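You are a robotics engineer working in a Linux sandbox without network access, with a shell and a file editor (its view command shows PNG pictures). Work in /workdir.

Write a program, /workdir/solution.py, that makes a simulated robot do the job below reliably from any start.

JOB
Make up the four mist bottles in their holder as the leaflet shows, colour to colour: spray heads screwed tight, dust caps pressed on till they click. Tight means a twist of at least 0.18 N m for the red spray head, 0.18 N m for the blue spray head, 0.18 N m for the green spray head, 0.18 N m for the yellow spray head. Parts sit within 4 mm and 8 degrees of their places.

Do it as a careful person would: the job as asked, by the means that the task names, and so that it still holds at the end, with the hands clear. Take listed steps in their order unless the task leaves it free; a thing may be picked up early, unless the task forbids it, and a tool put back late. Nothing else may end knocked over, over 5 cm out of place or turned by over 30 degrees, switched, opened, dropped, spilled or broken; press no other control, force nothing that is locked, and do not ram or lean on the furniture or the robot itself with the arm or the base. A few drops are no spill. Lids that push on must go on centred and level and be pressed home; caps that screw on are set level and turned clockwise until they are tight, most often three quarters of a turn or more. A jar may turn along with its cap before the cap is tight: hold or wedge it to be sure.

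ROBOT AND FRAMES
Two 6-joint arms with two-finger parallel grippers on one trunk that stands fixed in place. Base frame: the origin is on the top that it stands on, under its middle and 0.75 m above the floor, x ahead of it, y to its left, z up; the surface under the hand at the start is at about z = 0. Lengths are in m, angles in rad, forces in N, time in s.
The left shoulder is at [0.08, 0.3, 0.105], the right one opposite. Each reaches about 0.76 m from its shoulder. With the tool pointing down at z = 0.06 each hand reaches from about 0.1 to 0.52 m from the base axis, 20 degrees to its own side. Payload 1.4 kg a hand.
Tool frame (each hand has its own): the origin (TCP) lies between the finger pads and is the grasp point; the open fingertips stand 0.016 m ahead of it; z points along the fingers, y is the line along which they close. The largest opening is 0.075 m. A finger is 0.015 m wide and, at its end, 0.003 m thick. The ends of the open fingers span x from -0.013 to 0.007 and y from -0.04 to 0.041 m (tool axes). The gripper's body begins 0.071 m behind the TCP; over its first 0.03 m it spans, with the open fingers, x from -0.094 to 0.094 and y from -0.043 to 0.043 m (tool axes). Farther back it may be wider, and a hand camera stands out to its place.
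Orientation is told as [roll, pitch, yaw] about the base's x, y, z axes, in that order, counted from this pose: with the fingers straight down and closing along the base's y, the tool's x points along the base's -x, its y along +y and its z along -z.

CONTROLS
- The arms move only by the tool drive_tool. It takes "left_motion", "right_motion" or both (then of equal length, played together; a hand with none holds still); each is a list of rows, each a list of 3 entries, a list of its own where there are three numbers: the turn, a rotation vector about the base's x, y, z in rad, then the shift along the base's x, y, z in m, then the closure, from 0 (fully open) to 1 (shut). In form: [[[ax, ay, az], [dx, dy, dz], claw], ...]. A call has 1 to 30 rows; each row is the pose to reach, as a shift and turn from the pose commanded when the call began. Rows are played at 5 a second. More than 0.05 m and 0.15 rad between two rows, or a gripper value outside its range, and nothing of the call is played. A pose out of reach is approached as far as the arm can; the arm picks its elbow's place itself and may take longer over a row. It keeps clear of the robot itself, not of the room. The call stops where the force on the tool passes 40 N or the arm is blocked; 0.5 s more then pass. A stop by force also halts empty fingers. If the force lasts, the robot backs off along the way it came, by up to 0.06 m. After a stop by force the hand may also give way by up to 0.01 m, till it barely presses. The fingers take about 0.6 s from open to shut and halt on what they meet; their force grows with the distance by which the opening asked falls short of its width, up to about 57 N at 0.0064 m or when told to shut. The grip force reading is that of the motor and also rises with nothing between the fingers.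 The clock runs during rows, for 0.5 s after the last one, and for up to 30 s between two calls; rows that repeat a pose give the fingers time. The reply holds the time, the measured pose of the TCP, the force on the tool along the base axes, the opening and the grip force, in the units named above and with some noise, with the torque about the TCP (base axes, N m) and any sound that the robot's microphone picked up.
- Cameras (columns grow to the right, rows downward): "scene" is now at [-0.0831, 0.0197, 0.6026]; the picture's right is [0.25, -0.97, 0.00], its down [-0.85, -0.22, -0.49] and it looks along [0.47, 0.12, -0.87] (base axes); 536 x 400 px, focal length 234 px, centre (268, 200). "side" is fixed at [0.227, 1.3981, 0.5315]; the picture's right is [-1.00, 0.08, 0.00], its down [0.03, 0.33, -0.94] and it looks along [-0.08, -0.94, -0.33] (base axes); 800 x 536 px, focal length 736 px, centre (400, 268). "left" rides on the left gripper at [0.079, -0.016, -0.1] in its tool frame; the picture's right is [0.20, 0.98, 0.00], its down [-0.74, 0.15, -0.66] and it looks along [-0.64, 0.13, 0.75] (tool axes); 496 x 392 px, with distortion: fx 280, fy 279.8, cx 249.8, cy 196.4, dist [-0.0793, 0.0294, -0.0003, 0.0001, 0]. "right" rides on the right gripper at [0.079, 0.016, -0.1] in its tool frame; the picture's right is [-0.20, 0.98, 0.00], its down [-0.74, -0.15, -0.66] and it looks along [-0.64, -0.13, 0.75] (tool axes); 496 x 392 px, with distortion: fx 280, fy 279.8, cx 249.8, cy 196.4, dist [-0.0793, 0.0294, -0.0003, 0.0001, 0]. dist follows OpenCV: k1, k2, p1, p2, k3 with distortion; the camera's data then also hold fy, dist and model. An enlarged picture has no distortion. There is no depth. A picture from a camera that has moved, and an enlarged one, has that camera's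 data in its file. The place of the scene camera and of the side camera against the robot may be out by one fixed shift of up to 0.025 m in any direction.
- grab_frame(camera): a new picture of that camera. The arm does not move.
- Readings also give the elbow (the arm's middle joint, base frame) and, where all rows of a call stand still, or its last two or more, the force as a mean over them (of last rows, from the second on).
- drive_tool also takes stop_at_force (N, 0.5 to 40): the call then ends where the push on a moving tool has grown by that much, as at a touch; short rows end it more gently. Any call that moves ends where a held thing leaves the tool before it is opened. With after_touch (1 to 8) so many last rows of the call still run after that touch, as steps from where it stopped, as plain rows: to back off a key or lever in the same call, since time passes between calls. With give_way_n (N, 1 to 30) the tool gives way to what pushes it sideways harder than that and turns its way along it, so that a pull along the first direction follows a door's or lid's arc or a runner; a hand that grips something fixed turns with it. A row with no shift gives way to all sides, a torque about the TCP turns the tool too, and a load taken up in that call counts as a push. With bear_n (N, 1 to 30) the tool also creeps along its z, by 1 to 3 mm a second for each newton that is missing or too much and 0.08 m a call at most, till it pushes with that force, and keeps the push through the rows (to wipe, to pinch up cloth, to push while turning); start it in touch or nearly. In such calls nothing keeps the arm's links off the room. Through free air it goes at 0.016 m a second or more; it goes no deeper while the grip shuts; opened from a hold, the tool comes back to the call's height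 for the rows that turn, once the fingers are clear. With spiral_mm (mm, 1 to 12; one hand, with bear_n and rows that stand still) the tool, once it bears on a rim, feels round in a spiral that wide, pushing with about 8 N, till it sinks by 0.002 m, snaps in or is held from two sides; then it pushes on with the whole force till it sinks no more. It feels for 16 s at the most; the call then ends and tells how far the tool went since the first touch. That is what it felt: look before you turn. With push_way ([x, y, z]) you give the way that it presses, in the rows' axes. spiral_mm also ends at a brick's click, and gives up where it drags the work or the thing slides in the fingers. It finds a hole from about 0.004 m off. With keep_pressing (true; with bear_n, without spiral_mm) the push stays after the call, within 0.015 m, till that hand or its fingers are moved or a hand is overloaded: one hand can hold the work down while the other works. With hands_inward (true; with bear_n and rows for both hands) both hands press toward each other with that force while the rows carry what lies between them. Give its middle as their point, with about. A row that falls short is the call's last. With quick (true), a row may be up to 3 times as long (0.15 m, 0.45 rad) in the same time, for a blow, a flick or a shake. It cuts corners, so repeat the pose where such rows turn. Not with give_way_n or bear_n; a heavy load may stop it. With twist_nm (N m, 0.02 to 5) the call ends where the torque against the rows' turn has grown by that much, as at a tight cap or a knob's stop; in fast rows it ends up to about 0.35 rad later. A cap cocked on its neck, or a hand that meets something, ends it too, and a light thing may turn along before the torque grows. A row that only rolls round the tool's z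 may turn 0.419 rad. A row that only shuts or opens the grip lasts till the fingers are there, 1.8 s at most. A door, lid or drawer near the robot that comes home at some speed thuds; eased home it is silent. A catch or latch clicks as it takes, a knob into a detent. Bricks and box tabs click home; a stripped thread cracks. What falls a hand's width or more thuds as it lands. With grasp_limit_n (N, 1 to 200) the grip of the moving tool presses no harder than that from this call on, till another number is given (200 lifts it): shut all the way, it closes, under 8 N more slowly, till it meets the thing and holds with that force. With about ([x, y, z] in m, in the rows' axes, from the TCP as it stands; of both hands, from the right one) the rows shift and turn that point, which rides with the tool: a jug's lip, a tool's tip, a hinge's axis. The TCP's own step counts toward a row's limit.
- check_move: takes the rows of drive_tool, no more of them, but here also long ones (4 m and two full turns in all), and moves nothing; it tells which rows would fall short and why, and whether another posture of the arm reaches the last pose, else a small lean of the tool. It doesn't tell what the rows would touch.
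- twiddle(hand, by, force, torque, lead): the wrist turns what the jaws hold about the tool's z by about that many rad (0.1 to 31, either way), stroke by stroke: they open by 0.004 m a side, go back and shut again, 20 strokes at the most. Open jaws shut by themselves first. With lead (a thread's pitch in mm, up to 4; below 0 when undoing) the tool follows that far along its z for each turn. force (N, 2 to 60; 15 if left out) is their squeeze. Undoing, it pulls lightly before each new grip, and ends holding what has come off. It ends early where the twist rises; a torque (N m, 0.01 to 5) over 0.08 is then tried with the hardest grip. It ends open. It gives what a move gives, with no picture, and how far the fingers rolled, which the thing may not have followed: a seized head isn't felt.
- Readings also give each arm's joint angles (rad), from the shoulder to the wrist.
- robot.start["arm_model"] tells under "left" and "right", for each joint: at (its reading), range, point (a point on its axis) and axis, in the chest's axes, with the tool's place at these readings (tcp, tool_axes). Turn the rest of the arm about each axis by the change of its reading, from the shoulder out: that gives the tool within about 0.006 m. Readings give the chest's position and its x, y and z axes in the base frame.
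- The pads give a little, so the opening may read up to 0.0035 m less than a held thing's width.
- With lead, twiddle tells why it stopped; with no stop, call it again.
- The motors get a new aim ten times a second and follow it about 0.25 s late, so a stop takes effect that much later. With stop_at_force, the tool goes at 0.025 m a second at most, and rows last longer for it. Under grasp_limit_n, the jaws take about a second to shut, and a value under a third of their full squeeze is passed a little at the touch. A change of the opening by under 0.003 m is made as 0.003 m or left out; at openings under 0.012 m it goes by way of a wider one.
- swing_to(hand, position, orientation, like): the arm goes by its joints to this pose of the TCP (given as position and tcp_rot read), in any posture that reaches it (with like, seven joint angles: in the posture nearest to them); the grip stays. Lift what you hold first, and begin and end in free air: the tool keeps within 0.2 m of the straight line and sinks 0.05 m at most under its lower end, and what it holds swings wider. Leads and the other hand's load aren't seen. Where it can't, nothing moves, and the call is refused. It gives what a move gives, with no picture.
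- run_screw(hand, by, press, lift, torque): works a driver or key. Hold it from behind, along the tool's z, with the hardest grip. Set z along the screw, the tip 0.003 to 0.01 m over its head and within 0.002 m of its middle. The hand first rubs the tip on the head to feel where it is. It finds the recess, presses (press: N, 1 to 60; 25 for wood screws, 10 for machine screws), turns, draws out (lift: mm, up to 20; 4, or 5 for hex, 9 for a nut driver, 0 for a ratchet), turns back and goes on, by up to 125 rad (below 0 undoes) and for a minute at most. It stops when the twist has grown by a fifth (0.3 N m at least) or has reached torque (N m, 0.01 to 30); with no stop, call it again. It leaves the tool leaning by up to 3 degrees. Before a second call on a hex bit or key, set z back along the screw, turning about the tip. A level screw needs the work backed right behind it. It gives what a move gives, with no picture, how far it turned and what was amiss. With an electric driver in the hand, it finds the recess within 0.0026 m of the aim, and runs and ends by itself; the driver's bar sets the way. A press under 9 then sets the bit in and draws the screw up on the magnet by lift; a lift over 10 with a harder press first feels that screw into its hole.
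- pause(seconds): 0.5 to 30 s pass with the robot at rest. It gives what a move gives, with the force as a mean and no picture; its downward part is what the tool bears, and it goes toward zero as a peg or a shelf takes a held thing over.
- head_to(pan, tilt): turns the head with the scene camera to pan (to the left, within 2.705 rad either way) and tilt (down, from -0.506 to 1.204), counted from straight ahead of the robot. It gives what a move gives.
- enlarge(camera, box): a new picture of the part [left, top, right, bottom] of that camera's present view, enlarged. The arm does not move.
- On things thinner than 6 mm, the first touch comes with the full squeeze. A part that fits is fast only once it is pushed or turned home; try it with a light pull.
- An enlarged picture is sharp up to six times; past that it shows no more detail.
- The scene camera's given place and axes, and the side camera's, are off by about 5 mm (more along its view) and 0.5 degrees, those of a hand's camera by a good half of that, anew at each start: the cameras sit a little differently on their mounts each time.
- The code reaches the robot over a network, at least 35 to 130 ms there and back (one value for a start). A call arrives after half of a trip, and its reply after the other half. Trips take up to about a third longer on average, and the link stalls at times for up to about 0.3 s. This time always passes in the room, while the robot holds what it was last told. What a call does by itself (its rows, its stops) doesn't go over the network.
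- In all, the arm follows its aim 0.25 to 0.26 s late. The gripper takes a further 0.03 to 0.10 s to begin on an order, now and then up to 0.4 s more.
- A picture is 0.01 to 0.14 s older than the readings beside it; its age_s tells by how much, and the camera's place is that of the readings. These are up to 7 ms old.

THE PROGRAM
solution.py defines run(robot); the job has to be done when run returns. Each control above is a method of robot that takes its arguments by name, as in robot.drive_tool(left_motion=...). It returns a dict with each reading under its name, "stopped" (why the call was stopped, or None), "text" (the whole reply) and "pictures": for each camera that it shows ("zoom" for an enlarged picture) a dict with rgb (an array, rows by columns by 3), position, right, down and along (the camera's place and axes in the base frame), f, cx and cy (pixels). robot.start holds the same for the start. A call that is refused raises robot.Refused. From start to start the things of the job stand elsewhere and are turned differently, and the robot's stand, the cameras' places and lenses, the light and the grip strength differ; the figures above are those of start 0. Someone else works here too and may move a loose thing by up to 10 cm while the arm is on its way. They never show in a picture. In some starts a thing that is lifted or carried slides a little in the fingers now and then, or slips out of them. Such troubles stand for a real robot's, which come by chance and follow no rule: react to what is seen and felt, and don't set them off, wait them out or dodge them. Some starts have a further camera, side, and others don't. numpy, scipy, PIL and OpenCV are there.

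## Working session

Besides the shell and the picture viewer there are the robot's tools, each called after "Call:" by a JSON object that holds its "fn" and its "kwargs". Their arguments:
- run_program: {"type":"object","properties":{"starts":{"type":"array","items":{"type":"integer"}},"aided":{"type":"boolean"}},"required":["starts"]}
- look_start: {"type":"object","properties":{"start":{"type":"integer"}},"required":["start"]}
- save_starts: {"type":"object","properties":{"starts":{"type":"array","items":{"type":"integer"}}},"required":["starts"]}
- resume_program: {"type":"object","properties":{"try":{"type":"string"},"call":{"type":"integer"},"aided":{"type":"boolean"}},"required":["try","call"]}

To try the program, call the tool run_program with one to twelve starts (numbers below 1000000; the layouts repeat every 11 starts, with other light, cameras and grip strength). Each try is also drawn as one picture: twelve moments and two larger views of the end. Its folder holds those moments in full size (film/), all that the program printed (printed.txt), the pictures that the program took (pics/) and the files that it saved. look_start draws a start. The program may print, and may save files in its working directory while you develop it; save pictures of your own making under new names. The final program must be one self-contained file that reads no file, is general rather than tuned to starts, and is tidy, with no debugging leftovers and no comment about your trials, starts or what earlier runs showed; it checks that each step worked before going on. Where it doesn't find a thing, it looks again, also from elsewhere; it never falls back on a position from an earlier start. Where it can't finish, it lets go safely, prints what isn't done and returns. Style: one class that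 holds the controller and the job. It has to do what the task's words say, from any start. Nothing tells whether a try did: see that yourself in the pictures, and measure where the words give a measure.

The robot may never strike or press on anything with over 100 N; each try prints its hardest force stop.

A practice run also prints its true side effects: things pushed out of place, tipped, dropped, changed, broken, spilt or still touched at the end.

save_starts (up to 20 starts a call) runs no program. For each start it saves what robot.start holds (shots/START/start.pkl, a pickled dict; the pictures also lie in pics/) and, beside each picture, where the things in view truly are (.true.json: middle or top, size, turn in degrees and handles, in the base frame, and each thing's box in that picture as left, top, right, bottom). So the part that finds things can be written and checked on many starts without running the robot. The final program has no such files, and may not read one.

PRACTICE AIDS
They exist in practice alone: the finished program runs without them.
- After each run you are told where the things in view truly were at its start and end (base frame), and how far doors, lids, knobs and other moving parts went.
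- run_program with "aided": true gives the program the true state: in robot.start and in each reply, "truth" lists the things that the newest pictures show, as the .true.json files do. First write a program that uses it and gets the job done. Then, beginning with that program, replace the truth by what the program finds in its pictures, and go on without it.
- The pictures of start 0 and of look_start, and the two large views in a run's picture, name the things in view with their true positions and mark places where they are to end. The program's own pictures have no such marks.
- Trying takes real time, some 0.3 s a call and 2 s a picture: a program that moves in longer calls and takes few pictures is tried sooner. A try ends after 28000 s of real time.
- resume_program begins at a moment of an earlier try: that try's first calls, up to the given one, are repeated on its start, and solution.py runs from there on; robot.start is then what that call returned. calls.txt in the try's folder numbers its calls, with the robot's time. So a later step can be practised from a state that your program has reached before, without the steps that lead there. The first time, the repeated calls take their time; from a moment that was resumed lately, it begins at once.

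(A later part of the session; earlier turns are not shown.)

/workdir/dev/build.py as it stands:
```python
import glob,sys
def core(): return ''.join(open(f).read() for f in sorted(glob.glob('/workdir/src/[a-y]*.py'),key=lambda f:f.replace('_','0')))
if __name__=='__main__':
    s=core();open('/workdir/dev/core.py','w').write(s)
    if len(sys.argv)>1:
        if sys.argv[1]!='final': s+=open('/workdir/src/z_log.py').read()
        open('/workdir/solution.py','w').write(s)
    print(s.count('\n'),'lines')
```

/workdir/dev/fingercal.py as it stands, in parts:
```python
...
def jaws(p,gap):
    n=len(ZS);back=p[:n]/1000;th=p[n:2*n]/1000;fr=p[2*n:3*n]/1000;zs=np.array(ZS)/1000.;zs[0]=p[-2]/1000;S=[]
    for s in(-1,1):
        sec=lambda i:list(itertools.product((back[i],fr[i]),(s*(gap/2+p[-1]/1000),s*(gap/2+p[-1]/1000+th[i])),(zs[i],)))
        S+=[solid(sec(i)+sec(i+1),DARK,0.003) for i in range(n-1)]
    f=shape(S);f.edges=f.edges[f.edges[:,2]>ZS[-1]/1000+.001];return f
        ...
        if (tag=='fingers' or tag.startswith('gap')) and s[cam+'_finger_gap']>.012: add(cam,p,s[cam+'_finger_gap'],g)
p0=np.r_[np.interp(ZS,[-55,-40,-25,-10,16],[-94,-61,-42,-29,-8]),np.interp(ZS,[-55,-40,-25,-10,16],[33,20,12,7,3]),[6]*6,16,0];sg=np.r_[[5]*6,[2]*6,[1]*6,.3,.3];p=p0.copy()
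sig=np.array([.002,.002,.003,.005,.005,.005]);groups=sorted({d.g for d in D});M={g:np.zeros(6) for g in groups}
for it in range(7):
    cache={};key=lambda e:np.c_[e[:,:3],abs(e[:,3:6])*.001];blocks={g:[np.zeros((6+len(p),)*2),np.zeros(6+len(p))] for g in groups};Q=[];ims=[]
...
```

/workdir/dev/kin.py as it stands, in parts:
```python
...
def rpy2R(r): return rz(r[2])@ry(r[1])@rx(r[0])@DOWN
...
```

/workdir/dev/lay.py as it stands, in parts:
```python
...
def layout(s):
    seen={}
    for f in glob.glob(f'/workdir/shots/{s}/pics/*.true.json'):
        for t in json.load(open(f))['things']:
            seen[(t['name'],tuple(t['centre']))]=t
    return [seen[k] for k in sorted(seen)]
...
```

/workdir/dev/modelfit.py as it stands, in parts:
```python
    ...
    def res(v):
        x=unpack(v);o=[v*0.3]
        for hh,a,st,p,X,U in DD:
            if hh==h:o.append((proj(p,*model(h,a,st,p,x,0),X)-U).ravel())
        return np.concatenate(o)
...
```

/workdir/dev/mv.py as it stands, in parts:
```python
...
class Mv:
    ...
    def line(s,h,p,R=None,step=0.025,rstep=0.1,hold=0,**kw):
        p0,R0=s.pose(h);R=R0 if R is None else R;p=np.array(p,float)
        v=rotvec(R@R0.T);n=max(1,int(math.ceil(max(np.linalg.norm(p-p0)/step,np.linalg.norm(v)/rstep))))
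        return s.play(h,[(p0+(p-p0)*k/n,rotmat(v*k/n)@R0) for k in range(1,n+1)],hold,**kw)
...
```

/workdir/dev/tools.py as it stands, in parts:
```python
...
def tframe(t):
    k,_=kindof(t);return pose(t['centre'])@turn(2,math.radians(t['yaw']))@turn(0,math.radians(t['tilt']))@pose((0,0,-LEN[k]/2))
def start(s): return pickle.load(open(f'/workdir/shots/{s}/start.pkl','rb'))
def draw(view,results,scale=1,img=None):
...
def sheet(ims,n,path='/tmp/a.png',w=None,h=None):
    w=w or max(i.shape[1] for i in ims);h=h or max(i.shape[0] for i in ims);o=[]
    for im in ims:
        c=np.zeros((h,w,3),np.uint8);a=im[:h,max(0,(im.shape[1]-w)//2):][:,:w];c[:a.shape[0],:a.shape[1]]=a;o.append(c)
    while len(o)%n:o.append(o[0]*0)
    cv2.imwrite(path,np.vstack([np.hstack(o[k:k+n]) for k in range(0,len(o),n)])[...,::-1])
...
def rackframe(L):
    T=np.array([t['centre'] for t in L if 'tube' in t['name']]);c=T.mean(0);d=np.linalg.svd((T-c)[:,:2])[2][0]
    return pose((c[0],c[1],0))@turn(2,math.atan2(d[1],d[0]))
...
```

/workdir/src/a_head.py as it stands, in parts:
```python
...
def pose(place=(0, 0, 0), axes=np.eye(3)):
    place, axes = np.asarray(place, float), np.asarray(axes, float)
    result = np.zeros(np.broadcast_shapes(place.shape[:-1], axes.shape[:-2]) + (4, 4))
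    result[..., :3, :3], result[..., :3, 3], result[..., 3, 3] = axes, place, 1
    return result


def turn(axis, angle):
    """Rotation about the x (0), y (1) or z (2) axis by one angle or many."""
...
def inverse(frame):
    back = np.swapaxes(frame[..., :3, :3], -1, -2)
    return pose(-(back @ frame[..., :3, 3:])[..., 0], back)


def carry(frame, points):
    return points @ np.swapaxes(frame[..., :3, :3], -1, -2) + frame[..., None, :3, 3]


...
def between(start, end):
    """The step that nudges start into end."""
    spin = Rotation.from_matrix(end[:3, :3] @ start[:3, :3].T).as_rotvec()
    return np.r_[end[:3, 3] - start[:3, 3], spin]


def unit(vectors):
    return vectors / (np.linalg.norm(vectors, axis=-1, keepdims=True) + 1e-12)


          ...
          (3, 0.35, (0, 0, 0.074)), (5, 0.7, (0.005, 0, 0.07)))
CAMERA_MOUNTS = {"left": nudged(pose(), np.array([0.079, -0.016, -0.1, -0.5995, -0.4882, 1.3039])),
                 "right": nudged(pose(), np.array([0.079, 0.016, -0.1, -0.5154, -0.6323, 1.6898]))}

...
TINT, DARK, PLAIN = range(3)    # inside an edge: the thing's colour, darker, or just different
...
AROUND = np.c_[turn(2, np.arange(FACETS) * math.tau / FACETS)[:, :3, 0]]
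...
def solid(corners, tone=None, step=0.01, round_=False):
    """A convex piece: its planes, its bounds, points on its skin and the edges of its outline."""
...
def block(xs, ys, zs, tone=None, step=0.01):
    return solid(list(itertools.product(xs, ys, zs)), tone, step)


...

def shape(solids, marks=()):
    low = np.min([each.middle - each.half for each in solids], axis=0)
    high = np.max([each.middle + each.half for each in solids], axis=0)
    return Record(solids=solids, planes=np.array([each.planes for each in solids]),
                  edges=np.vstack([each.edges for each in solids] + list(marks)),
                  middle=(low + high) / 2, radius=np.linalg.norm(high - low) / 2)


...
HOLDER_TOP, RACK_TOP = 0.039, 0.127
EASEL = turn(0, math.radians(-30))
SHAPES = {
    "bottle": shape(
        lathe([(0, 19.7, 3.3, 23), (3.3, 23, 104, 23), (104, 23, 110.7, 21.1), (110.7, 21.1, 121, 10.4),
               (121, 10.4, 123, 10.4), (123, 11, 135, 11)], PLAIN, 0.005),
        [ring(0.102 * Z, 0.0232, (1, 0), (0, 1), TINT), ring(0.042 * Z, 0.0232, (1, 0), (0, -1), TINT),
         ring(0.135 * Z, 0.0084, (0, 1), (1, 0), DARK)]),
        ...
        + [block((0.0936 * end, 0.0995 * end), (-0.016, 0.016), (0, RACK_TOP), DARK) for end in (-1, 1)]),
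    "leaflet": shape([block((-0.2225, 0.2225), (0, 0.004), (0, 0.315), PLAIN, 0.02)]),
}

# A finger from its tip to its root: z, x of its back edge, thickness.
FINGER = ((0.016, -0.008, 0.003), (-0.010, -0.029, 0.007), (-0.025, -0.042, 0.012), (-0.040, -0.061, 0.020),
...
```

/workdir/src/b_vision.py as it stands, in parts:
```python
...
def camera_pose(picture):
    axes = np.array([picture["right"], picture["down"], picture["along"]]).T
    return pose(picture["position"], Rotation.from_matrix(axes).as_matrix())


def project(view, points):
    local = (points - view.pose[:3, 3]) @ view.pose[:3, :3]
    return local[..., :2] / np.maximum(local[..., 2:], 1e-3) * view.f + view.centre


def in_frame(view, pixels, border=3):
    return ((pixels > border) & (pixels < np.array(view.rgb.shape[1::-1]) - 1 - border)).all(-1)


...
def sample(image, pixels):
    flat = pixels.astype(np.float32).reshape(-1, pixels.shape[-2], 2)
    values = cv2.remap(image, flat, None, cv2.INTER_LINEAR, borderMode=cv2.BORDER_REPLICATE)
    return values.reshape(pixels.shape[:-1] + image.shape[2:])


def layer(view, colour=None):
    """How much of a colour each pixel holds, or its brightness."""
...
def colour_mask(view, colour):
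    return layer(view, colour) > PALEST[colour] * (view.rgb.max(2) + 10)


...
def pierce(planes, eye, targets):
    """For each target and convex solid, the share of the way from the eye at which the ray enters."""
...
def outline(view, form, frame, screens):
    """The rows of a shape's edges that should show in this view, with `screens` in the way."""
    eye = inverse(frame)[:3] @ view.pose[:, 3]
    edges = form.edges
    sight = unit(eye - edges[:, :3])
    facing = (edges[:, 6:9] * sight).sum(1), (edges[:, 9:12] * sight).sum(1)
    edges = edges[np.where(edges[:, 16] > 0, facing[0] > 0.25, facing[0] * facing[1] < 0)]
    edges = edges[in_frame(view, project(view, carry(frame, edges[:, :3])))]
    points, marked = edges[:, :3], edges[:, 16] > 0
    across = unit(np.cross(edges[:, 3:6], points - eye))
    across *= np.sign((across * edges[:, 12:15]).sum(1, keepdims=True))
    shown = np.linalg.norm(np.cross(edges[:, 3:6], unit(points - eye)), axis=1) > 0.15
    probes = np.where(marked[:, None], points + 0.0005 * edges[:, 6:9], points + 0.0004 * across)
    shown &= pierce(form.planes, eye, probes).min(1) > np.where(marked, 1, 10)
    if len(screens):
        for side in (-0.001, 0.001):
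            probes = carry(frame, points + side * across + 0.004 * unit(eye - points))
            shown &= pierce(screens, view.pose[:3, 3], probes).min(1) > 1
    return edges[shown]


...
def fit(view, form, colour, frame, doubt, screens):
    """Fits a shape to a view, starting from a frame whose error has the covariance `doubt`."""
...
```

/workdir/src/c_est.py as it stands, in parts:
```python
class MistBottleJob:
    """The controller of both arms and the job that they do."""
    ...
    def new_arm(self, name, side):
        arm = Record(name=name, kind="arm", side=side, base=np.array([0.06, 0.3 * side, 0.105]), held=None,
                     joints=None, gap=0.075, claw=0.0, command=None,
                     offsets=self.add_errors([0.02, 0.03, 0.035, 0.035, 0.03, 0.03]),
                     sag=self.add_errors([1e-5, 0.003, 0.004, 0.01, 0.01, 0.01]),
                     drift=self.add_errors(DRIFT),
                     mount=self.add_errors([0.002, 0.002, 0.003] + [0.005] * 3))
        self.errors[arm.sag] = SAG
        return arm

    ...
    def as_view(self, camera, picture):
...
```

View /tmp/a.png

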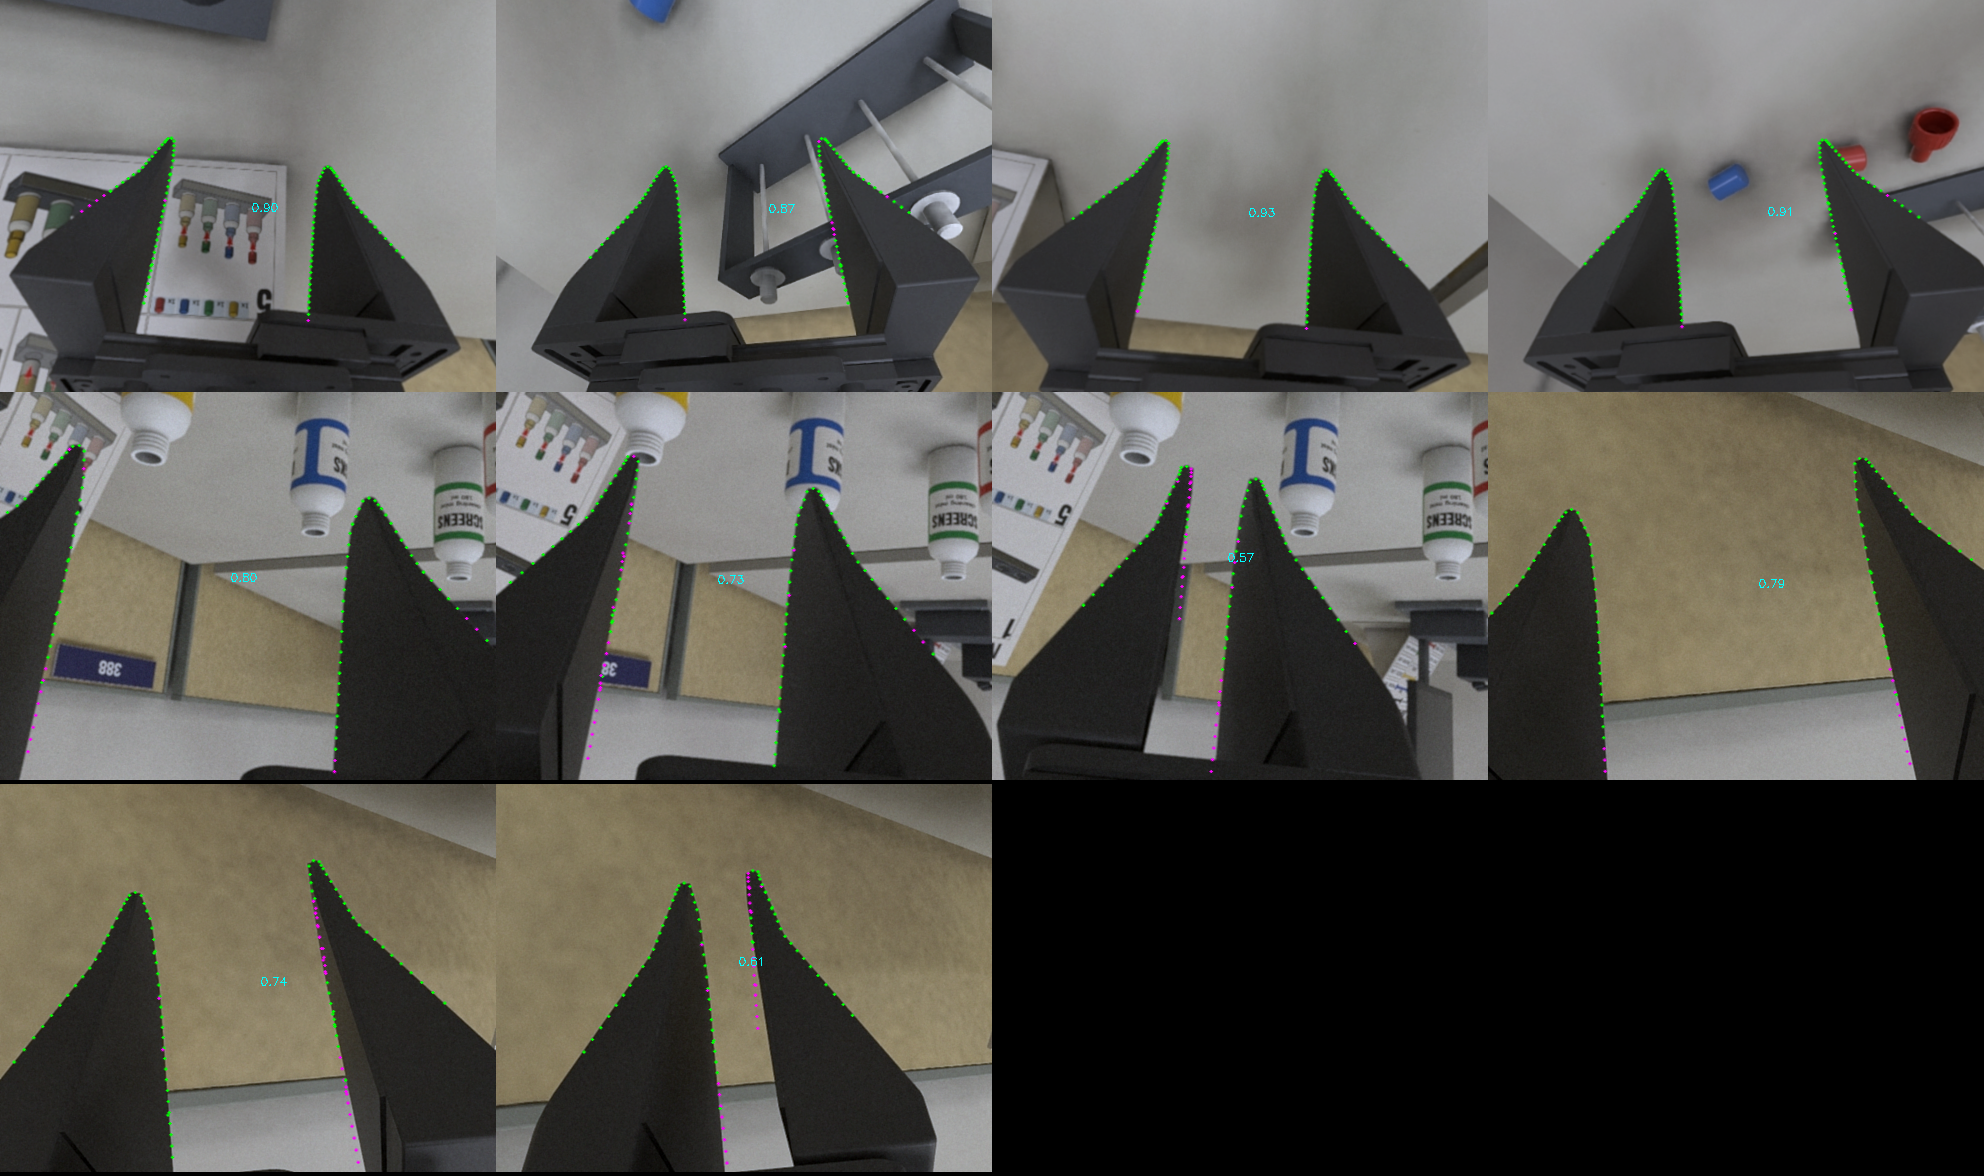

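```bash
cd /workdir/dev; cat > /tmp/m.py <<'E'
import sys;sys.path.insert(0,'/workdir/dev')
from tools import *
from kin import rpy2R
M={'left':[],'right':[]}
for f in glob.glob('/workdir/runs/0[012]*/views.pkl'):
    for t in pickle.load(open(f,'rb')):
        cam=t[0];s,p=(t[2],t[3]) if len(t)==5 else (t[1],t[2])
        if cam in M:
            T=pose(s[cam+'_position'],rpy2R(s[cam+'_tcp_rot']));M[cam].append(between(pose(),inverse(T)@camera_pose(p)))
for s in range(31):
    st=start(s)
    for cam in M:
        T=pose(st[cam+'_position'],rpy2R(st[cam+'_tcp_rot']));M[cam].append(between(pose(),inverse(T)@camera_pose(st['pictures'][cam])))
np.set_printoptions(precision=5)
for c in M:print(c,len(M[c]),np.median(M[c],0),np.std(M[c],0))
E
python /tmp/m.py
sed -i 's/\[0.079, -0.016, -0.1,/[0.0786, -0.0163, -0.0996,/; s/\[0.079, 0.016, -0.1,/[0.0786, 0.0163, -0.0996,/' ../src/a_head.py; python build.py
python - <<'E'
s=open('fingercal.py').read()
s=s.replace("zs[0]=p[-2]/1000","zs[0]=p[-1]/1000;inn=p[3*n:4*n]/1000").replace("(s*(gap/2+p[-1]/1000),s*(gap/2+p[-1]/1000+th[i]))","(s*(gap/2+inn[i]),s*(gap/2+th[i]))").replace("[6]*6,16,0];sg=np.r_[[5]*6,[2]*6,[1]*6,.3,.3]","[6.5]*6,[.3]*6,15.5];p0[:12]=[-5.5,-12,-20.4,-28,-37.5,-46.7,3.1,3.7,5.6,7.3,12.3,18];sg=np.r_[[5]*6,[2]*6,[1]*6,[1]*6,.3]")
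s=s.replace("sig=np.array([.002,.002,.003,.005,.005,.005])","sig=np.array([.0016,.0016,.0033,.003,.003,.003])").replace("range(7)","range(9)").replace("it==6","it==8")
open('fingercal.py','w').write(s)
E
time python fingercal.py | tail -11
```

```text
left 137 [ 0.07861 -0.01652 -0.10001 -0.59968 -0.488    1.30393] [0.00068 0.00071 0.00054 0.00119 0.00117 0.00105]
right 157 [ 0.07876  0.01629 -0.09951 -0.51515 -0.63244  1.68998] [0.00038 0.00036 0.00024 0.00109 0.00113 0.00089]
680 lines
0.928 [ -3.4   -5.22 -14.62 -25.48 -37.92 -51.     2.91   3.27   5.17   7.23  12.24  18.39   7.38   7.84   7.82   7.62   8.2    8.01   0.2   -0.13  -0.06   0.65   1.48   2.43  11.65]
0.927 [ -3.45  -4.96 -14.55 -25.34 -37.78 -50.85   2.91   3.25   5.15   7.21  12.18  18.34   7.39   7.89   7.87   7.65   8.26   8.07   0.22  -0.15  -0.05   0.64   1.47   2.42  11.61]
[0.33 0.25 0.24 0.23 0.23 0.28 0.06 0.06 0.04 0.04 0.07 0.08 0.22 0.22 0.22 0.21 0.22 0.22 0.03 0.02 0.02 0.02 0.02 0.04 0.11]
left [ 0.092  1.593 -4.949 -1.367  0.45  -0.716] [1.307 1.576 3.171 1.367 0.924 2.208]
right [-0.623  1.286 -3.711 -0.861 -1.084  0.503] [1.841 2.17  3.837 1.836 1.244 2.476]
(4, 'left') [ 0.919 -0.718 -4.73  -2.902 -1.692 -2.971]
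(4, 'right') [-1.525 -1.208  2.353 -1.734  1.953  2.749]
(32, 'left') [ 0.963  3.483 -3.347 -0.738  1.272  1.821]
(32, 'right') [ 0.509  0.136 -4.121 -2.279 -3.383 -0.696]
(39, 'left') [ 0.564 -1.212 -0.648 -4.113  0.054 -0.467]
(39, 'right') [-1.195  1.392 -9.046 -5.531 -1.171  2.985]
real	1m11.506s
user	1m17.774s
sys	0m0.751s
```

```bash
cd /workdir/dev; python - <<'E'
s=open('fingercal.py').read()
s=s.replace("zs[0]=p[-1]/1000;","zs[:5]=p[-5:]/1000;").replace("[.3]*6,15.5];p0[:12]=[-5.5,-12,-20.4,-28,-37.5,-46.7,3.1,3.7,5.6,7.3,12.3,18]","[.3]*6,15,11.3,1.2,-11,-25];p0[:24]=[-6.1,-7.7,-17.2,-28,-40.4,-51,2.9,3.25,5.15,7.2,12.2,17.1,4.8,5.2,5.2,5,5.6,5.4,.2,-.15,0,.65,1.5,2.2]").replace("[1]*6,[1]*6,.3]","[1.5]*6,[1]*6,1,2,2,2,2]")
open('fingercal.py','w').write(s)
E
time python fingercal.py | tail -11
```

```text
0.93 [ -8.46  -4.82 -14.47 -27.33 -35.03 -56.62   3.9    2.76   4.7    7.25  10.    20.12   5.54   5.88   6.02   5.82   6.25   6.16  -0.1    0.05  -0.09   0.61   1.2    2.67  10.92
  15.35   4.55  -9.82 -18.19]
[0.6  0.28 0.29 0.29 0.29 0.49 0.1  0.03 0.05 0.05 0.08 0.14 0.3  0.27 0.27 0.27 0.27 0.27 0.04 0.02 0.02 0.02 0.02 0.04 0.56 0.3  0.32 0.31 0.32]
left [-0.204  0.239 -0.462 -0.628  0.051  0.104] [1.285 1.578 3.167 1.458 0.976 2.306]
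right [-0.305 -0.047  0.755 -0.039 -0.774 -0.134] [1.821 2.171 3.828 1.921 1.328 2.636]
(4, 'left') [ 0.439 -2.037 -0.269 -1.919 -0.95  -2.927]
(4, 'right') [-1.082 -2.556  6.789 -1.143  1.491  2.729]
(32, 'left') [0.498 2.194 1.099 0.311 1.742 1.793]
(32, 'right') [ 0.979 -1.173  0.346 -1.179 -3.894 -0.812]
(39, 'left') [ 0.135 -2.568  3.839 -3.232  0.418 -0.19 ]
(39, 'right') [-0.763  0.038 -4.576 -4.66  -1.527  2.792]
real	1m16.984s
user	1m23.864s
sys	0m0.661s
```

View /tmp/a.png

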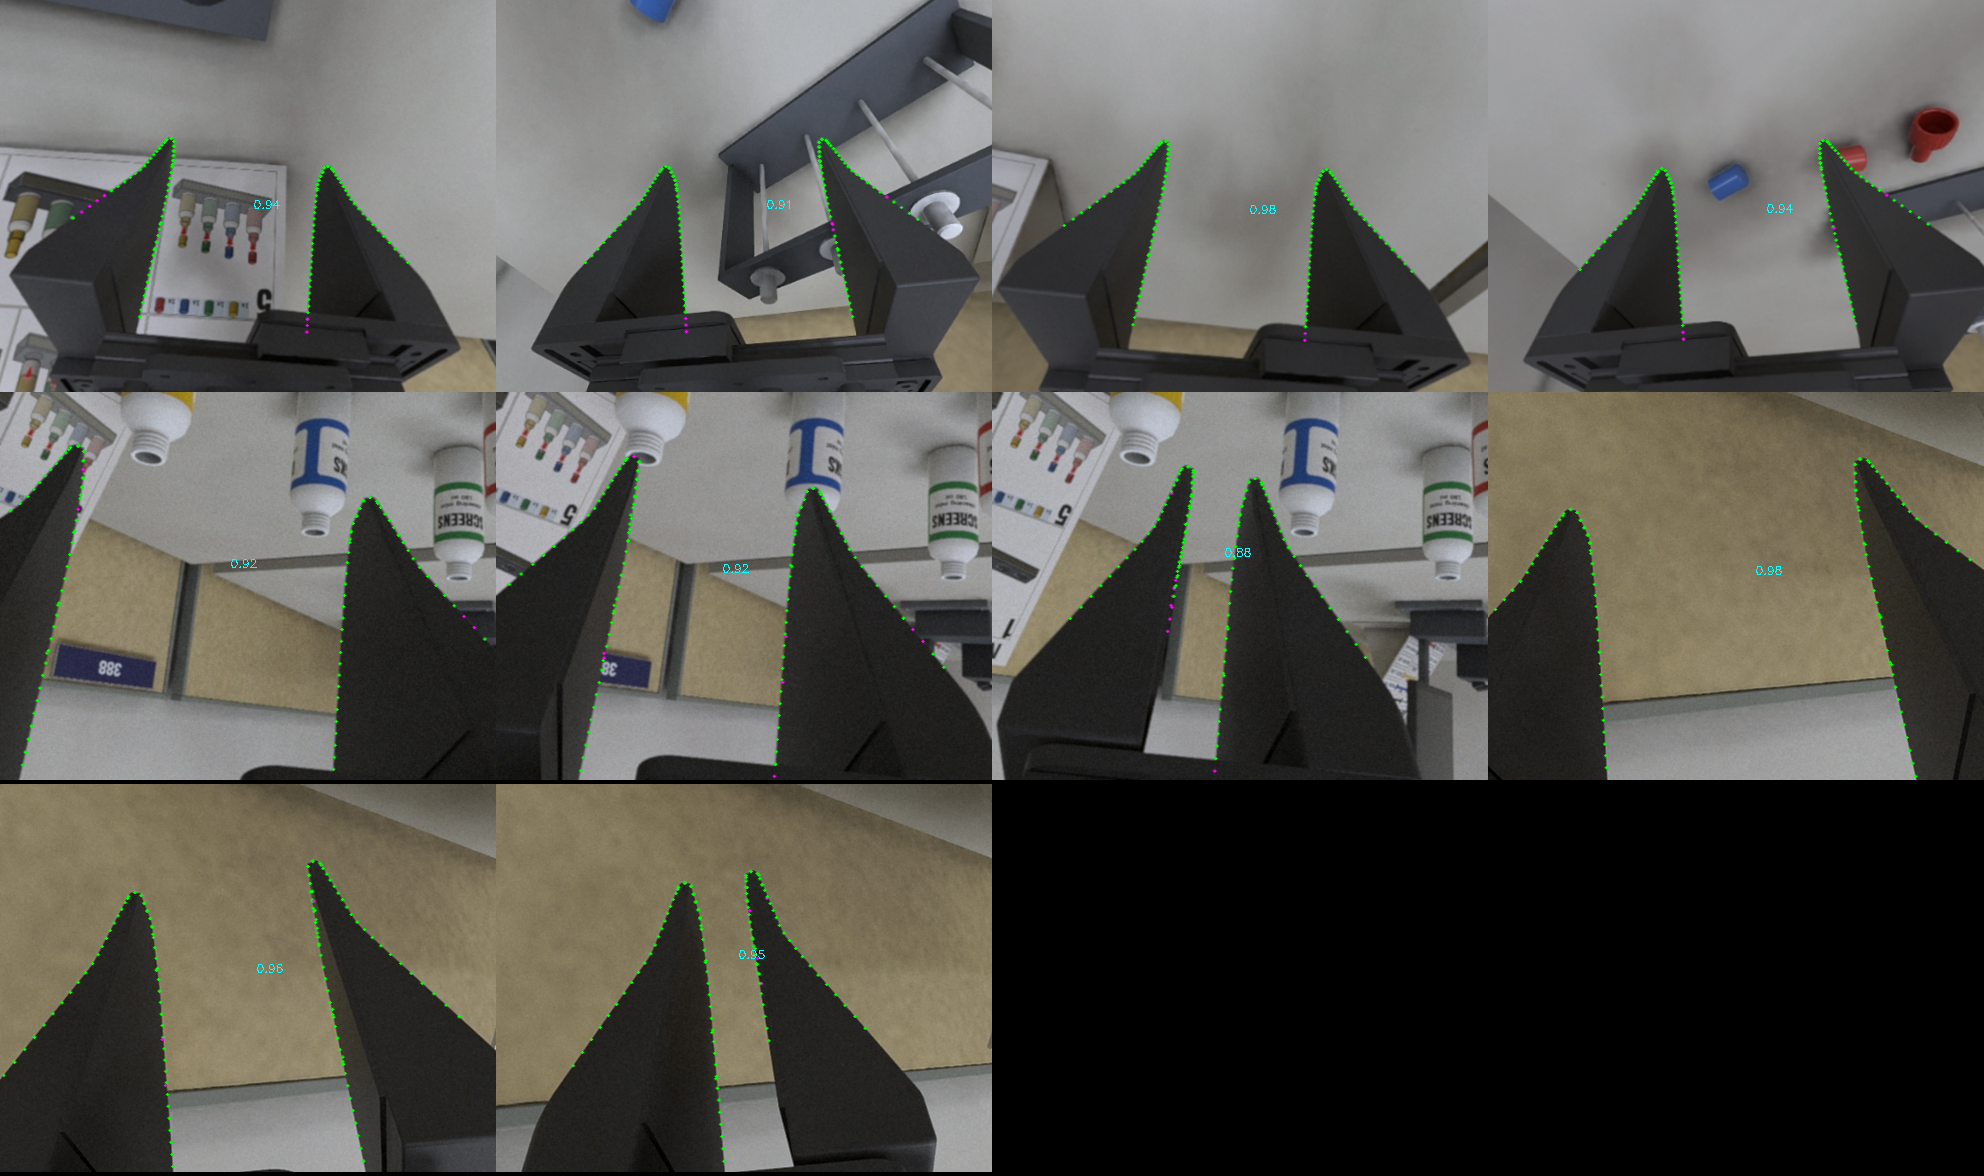

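```bash
cd /workdir/src; python - <<'E'
s=open('a_head.py').read()
i=s.index('# A finger from its tip')
s=s[:i]+'''# Sections of a finger from its tip to its root, in mm: z, x of its back edge, y of its inner and outer face.
FINGER = ((15.4, -4.8, 0, 2.8), (4.5, -14.4, 0, 4.7), (-9.8, -27.3, 0.6, 7.25), (-18.2, -35, 1.2, 10),
          (-42, -56.6, 2.7, 20.1), (-55, -94, 3, 33), (-71, -94, 3, 33))


def finger(side, gap=0.0, steps=(0.004, 0.007, 0.009, 0.012, 0.018, 0.018)):
    sections = [np.array(list(itertools.product((back, 5.9), (side * inner, side * outer), (z,)))) / 1000
                + side * gap / 2 * Y for z, back, inner, outer in FINGER]
    return [solid(np.vstack([a, b]), DARK, step) for a, b, step in zip(sections, sections[1:], steps)]


FINGERS = {side: shape(finger(side)) for side in (-1, 1)}
SHAPES["jaws"] = shape(finger(-1, 0.075, [0.003] * 4) + finger(1, 0.075, [0.003] * 4))
'''
open('a_head.py','w').write(s)
s=open('c_est.py').read()
s=s.replace("[0.002, 0.002, 0.003] + [0.005] * 3","[0.0018, 0.0018, 0.0035] + [0.003] * 3")
open('c_est.py','w').write(s)
E
cd ../dev; python build.py; cat > t3.py <<'E'
from tools import *
from scipy.optimize import least_squares
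V=pickle.load(open('/workdir/runs/022_start32/views.pkl','rb'))
st=dict(V[0][2]);st['pictures']={'scene':V[7][3]};job=MistBottleJob(NS(start=st))
job.errors[job.scene_slot]=np.array([8.2,-10.2,-8.6,-.6,-1.4,8.4,-11.8,6.4,2.75])/1e3
v=job.as_view('scene',V[10][3]);px=np.array([(147,5),(401,97),(315,315),(114,200)])
def fr(x):return pose((x[0],x[1],0))@turn(2,x[2])@turn(0,-x[3])
def cs(x):return np.array([(-x[4]/2,0,x[5]),(x[4]/2,0,x[5]),(x[4]/2,0,0),(-x[4]/2,0,0)])
s=least_squares(lambda x:(project(v,carry(fr(x),cs(x)))-px).ravel(),[.5,0,-1.5,.5,.44,.31]);print(s.x,s.fun)
x=s.x;g=np.stack(np.meshgrid(np.arange(-.26,.26,.0007),[0],np.arange(.35,-.03,-.0007),indexing='ij'),-1)[:,0].transpose(1,0,2)
im=sample(v.rgb,project(v,carry(fr(x),g.reshape(-1,3))).reshape(g.shape[:2]+(2,))).clip(0,255).astype(np.uint8)
for u in range(-200,201,50):cv2.putText(im,str(u),(int((u/1e3+.26)/.0007)-8,535),0,.4,(255,0,0));cv2.line(im,(int((u/1e3+.26)/.0007),0),(int((u/1e3+.26)/.0007),520),(0,255,255))
for u in range(0,301,50):y=int((.35-u/1e3)/.0007);cv2.putText(im,str(u),(2,y+4),0,.4,(255,0,0));cv2.line(im,(30,y),(740,y),(0,255,255))
o=np.vstack([np.hstack([cv2.resize(start(s)['pictures']['scene']['rgb'],(268*4//3,200*4//3),interpolation=cv2.INTER_AREA) for s in r]) for r in((1,2,5),(6,8,9))])
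sheet([im,o],2,w=1072)
E
python t3.py
```

```text
677 lines
[ 0.55   0.084 -2.218  0.523  0.423  0.303] [-0.209 -0.775  0.598  0.891 -0.598 -1.105  0.082  0.928]
```

View /tmp/a.png

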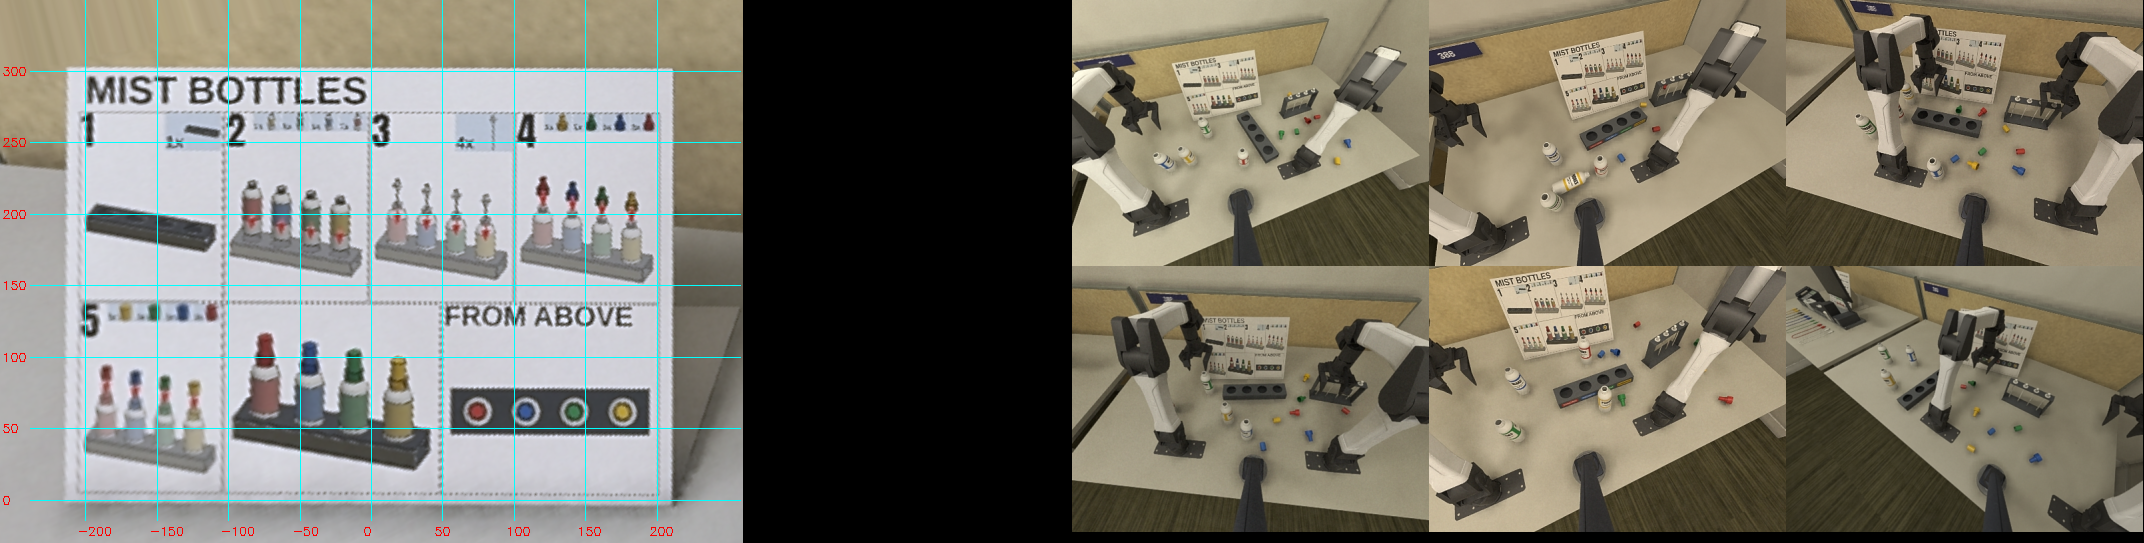

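```bash
cd /workdir/src; python - <<'E'
s=open('a_head.py').read()
s=s.replace('block((-0.2225, 0.2225), (0, 0.004), (0, 0.315), PLAIN, 0.02)','block((-0.2115, 0.2115), (0, 0.002), (0, 0.303), PLAIN, 0.015)')
s=s.replace('EASEL = turn(0, math.radians(-30))\n','')
s=s.replace("def shape(solids, marks=()):","def shape(solids, marks=()):")
open('a_head.py','w').write(s)
s=open('b_vision.py').read()
s=s.replace("probes = carry(frame, points + side * across + 0.004 * unit(eye - points))","probes = carry(frame, points + side * across + ~marked[:, None] * 0.004 * unit(eye - points))")
s+='''

def bar(start, end, count, brightness):
    return np.c_[np.linspace(start, end, count) / 1000, np.full(count, brightness)]


# Points on the large things, in mm, with their brightness against one another.
PATTERNS = {
    "holder": np.vstack([bar((-117, y, 39), (117, y, 39), 4, -1) for y in (-10, 0, 10)]
                        + [bar((-150, 0, 39), (150, 0, 39), 5, 0)] * 2
                        + [bar((-150, y, 39), (150, y, 39), 9, 0) for y in (-29, 29)]
                        + [bar((-150, y, 20), (150, y, 20), 6, 1) for y in (-65, 65)]
                        + [bar((-190, 0, 20), (190, 0, 20), 2, 1)] * 2),
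    "rack": np.vstack([bar((-72, y, 129), (72, y, 129), 4, 1) for y in (-4, 0, 4)]
                      + [bar((-92, y, 127), (92, y, 127), 5, 0) for y in (-9, 0, 9)]),
    "leaflet": np.vstack([bar((-195, 0, 287), (-15, 0, 287), 6, 0.5), bar((30, 0, 287), (195, 0, 287), 5, 1),
                          bar((-195, 0, 237), (195, 0, 237), 9, 1), bar((-185, 0, 192), (-125, 0, 192), 4, 0),
                          bar((-85, 0, 172), (185, 0, 172), 7, 0.5), bar((-195, 0, 147), (195, 0, 147), 9, 1),
                          bar((65, 0, 100), (195, 0, 100), 4, 1), bar((60, 0, 62), (190, 0, 62), 9, 0.1),
                          bar((-80, 0, 45), (30, 0, 45), 6, 0), bar((-195, 0, 14), (195, 0, 14), 9, 1)]),
}


def scan(view, pattern, rest, cell, keep=3):
    """The places on the table where a pattern of light and dark matches best."""
    points, wanted = carry(rest, pattern[:, :3]), unit(pattern[:, 3] - pattern[:, 3].mean())
    rim = math.ceil(np.linalg.norm(points[:, :2], axis=1).max() / cell)
    xs, ys = (np.arange(round(a / cell) - rim, round(b / cell) + rim) * cell for a, b in ((-0.15, 0.8), (-0.9, 0.9)))
    image = np.log(cv2.GaussianBlur(layer(view), (0, 0), max(0.6, 0.5 * cell * view.f)) + 15)
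    levels = {}
    for height in np.unique(points[:, 2]):
        pixels = project(view, np.stack(np.broadcast_arrays(xs[:, None], ys, height), axis=-1))
        levels[height] = np.where(in_frame(view, pixels), sample(image, pixels), np.float32(math.log(160)))
    size, peaks = (len(xs) - 2 * rim, len(ys) - 2 * rim), []
    for yaw in np.linspace(0, math.tau, round(math.tau * rim / 1.5), endpoint=False):
        offsets = np.round(carry(turn(2, yaw), points)[:, :2] / cell).astype(int) + rim
        values = np.array([levels[z][i:i + size[0], j:j + size[1]] for (i, j), z in zip(offsets, points[:, 2])])
        match = np.tensordot(wanted.astype(np.float32), values, 1) / np.sqrt(len(values) * (values.var(0) + 0.15 ** 2))
        i, j = np.unravel_index(match.argmax(), size)
        peaks.append((match[i, j], pose((xs[i + rim], ys[j + rim], 0)) @ turn(2, yaw) @ rest))
    found = []
    for match, frame in sorted(peaks, key=lambda peak: -peak[0]):
        if len(found) < keep and all(np.linalg.norm(frame[:3, 3] - other[:3, 3]) > 0.03 for _, other in found):
            found.append((match, frame))
    return found


def blobs(view, colour, least):
    """The patches of a colour, largest first, as arrays of pixels."""
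    count, labels, stats, _ = cv2.connectedComponentsWithStats(colour_mask(view, colour).astype(np.uint8))
    order = [index for index in np.argsort(-stats[:, 4]) if index and stats[index, 4] >= least]
    return [np.argwhere(labels == index)[:, ::-1].astype(float) for index in order]


def bore_hint(view, frame, screens):
    """Above zero where a cap's shade says that its open end is at the frame's origin."""
    for sign, height in ((1, 0.0), (-1, 0.03)):
        centre = carry(frame, np.array([height * Z]))[0]
        sight = view.pose[:3, 3] - centre
        facing = -sign * unit(sight) @ frame[:3, 2]
        if facing > 0.2 and facing * view.f / np.linalg.norm(sight) > 350:
            inner, rim = (carry(frame, AROUND * radius + height * Z) for radius in (0.005, 0.0108))
            hidden = len(screens) and (pierce(screens, view.pose[:3, 3], inner) < 0.99).any()
            if not hidden and in_frame(view, project(view, rim)).all():
                inner, rim = (sample(view.rgb, project(view, points)).max(1) for points in (inner, rim))
                return sign * facing * np.clip(4 * (0.86 - np.median(inner) / np.percentile(rim, 75)), -1, 1)
    return 0.0
'''
open('b_vision.py','w').write(s)
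E
cd ../dev; python build.py; cat > t4.py <<'E'
from tools import *
from lay import layout
EASEL=turn(0,math.radians(-30));NONE=np.zeros((0,34,4));ims=[]
for s in list(range(0,22)):
    st=start(s);job=MistBottleJob(NS(start=st));v=job.as_view('scene',st['pictures']['scene']);L=layout(s);res=[];o=f'{s}'
    for k,rest,cell in(('leaflet',EASEL,.012),('holder',pose(),.008),('rack',pose(),.006)):
        t0=time.time();F=scan(v,PATTERNS[k],rest,cell);o+=f' | {k} {time.time()-t0:.1f}s'
        T=None if k=='leaflet' else tframe([t for t in L if 'holder' in t['name']][0]) if k=='holder' else rackframe(L)
        for m,f in F:
            r=fit(v,SHAPES[k],None,f,np.diag(np.square([.012,.012,.012,.01,.01,.05])),NONE)
            o+=f' {m:.2f}/{r.quality if r else 0:.2f}'+('*' if T is not None and np.linalg.norm(T[:2,3]-f[:2,3])<.05 else '')
            if f is F[0][1]:res.append((k,r))
    print(o)
    if s<12:ims.append(draw(v,res))
sheet(ims,4,w=496)
E
python t4.py
```

```text
743 lines
0 | leaflet 0.1s 0.72/0.69 0.71/0.66 0.70/0.88 | holder 0.2s 0.91/0.98* 0.69/0.32 0.68/0.20 | rack 0.1s 0.66/0.83* 0.63/0.21 0.63/0.83*
1 | leaflet 0.1s 0.87/1.00 0.61/0.86 0.59/0.41 | holder 0.2s 0.91/0.96* 0.68/0.17 0.63/0.23 | rack 0.1s 0.87/0.92* 0.71/0.17 0.66/0.63
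2 | leaflet 0.1s 0.87/1.00 0.64/0.51 0.60/0.66 | holder 0.2s 0.91/0.99* 0.66/0.20 0.64/0.19 | rack 0.1s 0.83/0.86* 0.69/0.86* 0.69/0.14
3 | leaflet 0.1s 0.71/0.69 0.59/0.48 0.58/0.24 | holder 0.2s 0.89/0.97* 0.75/0.14 0.69/0.20 | rack 0.1s 0.91/0.92* 0.69/0.54 0.57/0.23
4 | leaflet 0.1s 0.81/0.86 0.70/0.93 0.68/0.49 | holder 0.2s 0.90/0.99* 0.68/0.13 0.66/0.13 | rack 0.1s 0.89/0.94* 0.85/0.94* 0.73/0.31*
5 | leaflet 0.1s 0.70/0.68 0.60/0.19 0.60/0.73 | holder 0.2s 0.90/0.98* 0.71/0.22 0.68/0.27 | rack 0.1s 0.73/0.50 0.71/0.32* 0.69/0.58
6 | leaflet 0.1s 0.76/0.79 0.72/0.70 0.72/0.66 | holder 0.1s 0.90/0.97* 0.67/0.25 0.67/0.23 | rack 0.1s 0.60/0.15 0.55/0.24 0.55/0.19
7 | leaflet 0.1s 0.62/0.61 0.61/0.33 0.59/0.51 | holder 0.1s 0.79/0.83* 0.67/0.18 0.65/0.25 | rack 0.1s 0.90/0.98* 0.67/0.21 0.65/0.19
8 | leaflet 0.1s 0.86/0.82 0.59/0.40 0.59/0.33 | holder 0.1s 0.91/0.96* 0.65/0.24 0.62/0.19 | rack 0.1s 0.86/0.96* 0.69/0.19 0.62/0.96*
9 | leaflet 0.1s 0.58/0.28 0.57/0.60 0.55/0.34 | holder 0.2s 0.75/0.72* 0.69/0.63 0.67/0.29 | rack 0.1s 0.88/0.98* 0.68/0.50 0.60/0.21
10 | leaflet 0.1s 0.88/0.99 0.58/0.59 0.58/0.72 | holder 0.2s 0.86/0.98* 0.74/0.35 0.71/0.28 | rack 0.1s 0.87/0.96* 0.66/0.21 0.65/0.26
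11 | leaflet 0.1s 0.71/0.86 0.69/0.57 0.69/0.66 | holder 0.2s 0.90/0.97* 0.77/0.12 0.71/0.22 | rack 0.1s 0.61/0.44 0.60/0.27 0.58/0.28
12 | leaflet 0.1s 0.86/0.91 0.69/0.46 0.67/0.60 | holder 0.1s 0.91/0.98* 0.65/0.23 0.64/0.44 | rack 0.1s 0.87/0.92* 0.72/0.16 0.68/0.73*
13 | leaflet 0.1s 0.86/1.00 0.57/0.33 0.57/0.39 | holder 0.1s 0.91/0.97* 0.65/0.26 0.62/0.17 | rack 0.1s 0.75/0.58* 0.72/0.65* 0.63/0.27
14 | leaflet 0.1s 0.70/0.73 0.69/0.78 0.67/0.72 | holder 0.1s 0.88/0.98* 0.74/0.18 0.68/0.24 | rack 0.1s 0.92/0.93* 0.66/0.93 0.62/0.27
15 | leaflet 0.1s 0.81/0.86 0.74/0.73 0.72/0.67 | holder 0.1s 0.91/0.99* 0.70/0.31 0.68/0.24 | rack 0.1s 0.88/0.94* 0.78/0.94 0.70/0.32
16 | leaflet 0.1s 0.77/0.53 0.64/0.67 0.61/0.52 | holder 0.1s 0.89/0.98* 0.76/0.10 0.69/0.25 | rack 0.1s 0.76/0.49 0.69/0.97* 0.65/0.60*
17 | leaflet 0.1s 0.78/0.75 0.72/0.76 0.71/0.67 | holder 0.1s 0.89/0.98* 0.70/0.31 0.67/0.19 | rack 0.1s 0.60/0.24 0.59/0.28 0.59/0.29
18 | leaflet 0.1s 0.64/0.73 0.58/0.54 0.57/0.35 | holder 0.1s 0.84/0.85* 0.69/0.27 0.66/0.29 | rack 0.1s 0.91/0.98* 0.74/0.57 0.66/0.25
19 | leaflet 0.1s 0.85/0.89 0.62/0.52 0.60/0.34 | holder 0.2s 0.91/0.97* 0.70/0.23 0.64/0.15 | rack 0.1s 0.83/0.94* 0.63/0.31* 0.59/0.22
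20 | leaflet 0.1s 0.62/0.76 0.59/0.52 0.58/0.43 | holder 0.2s 0.68/0.66 0.68/0.26 0.67/0.23 | rack 0.1s 0.91/0.97* 0.76/0.44 0.62/0.28
21 | leaflet 0.1s 0.86/0.95 0.56/0.32 0.53/0.71 | holder 0.2s 0.88/0.98* 0.68/0.27 0.67/0.18 | rack 0.1s 0.88/0.96* 0.62/0.19 0.61/0.16
```

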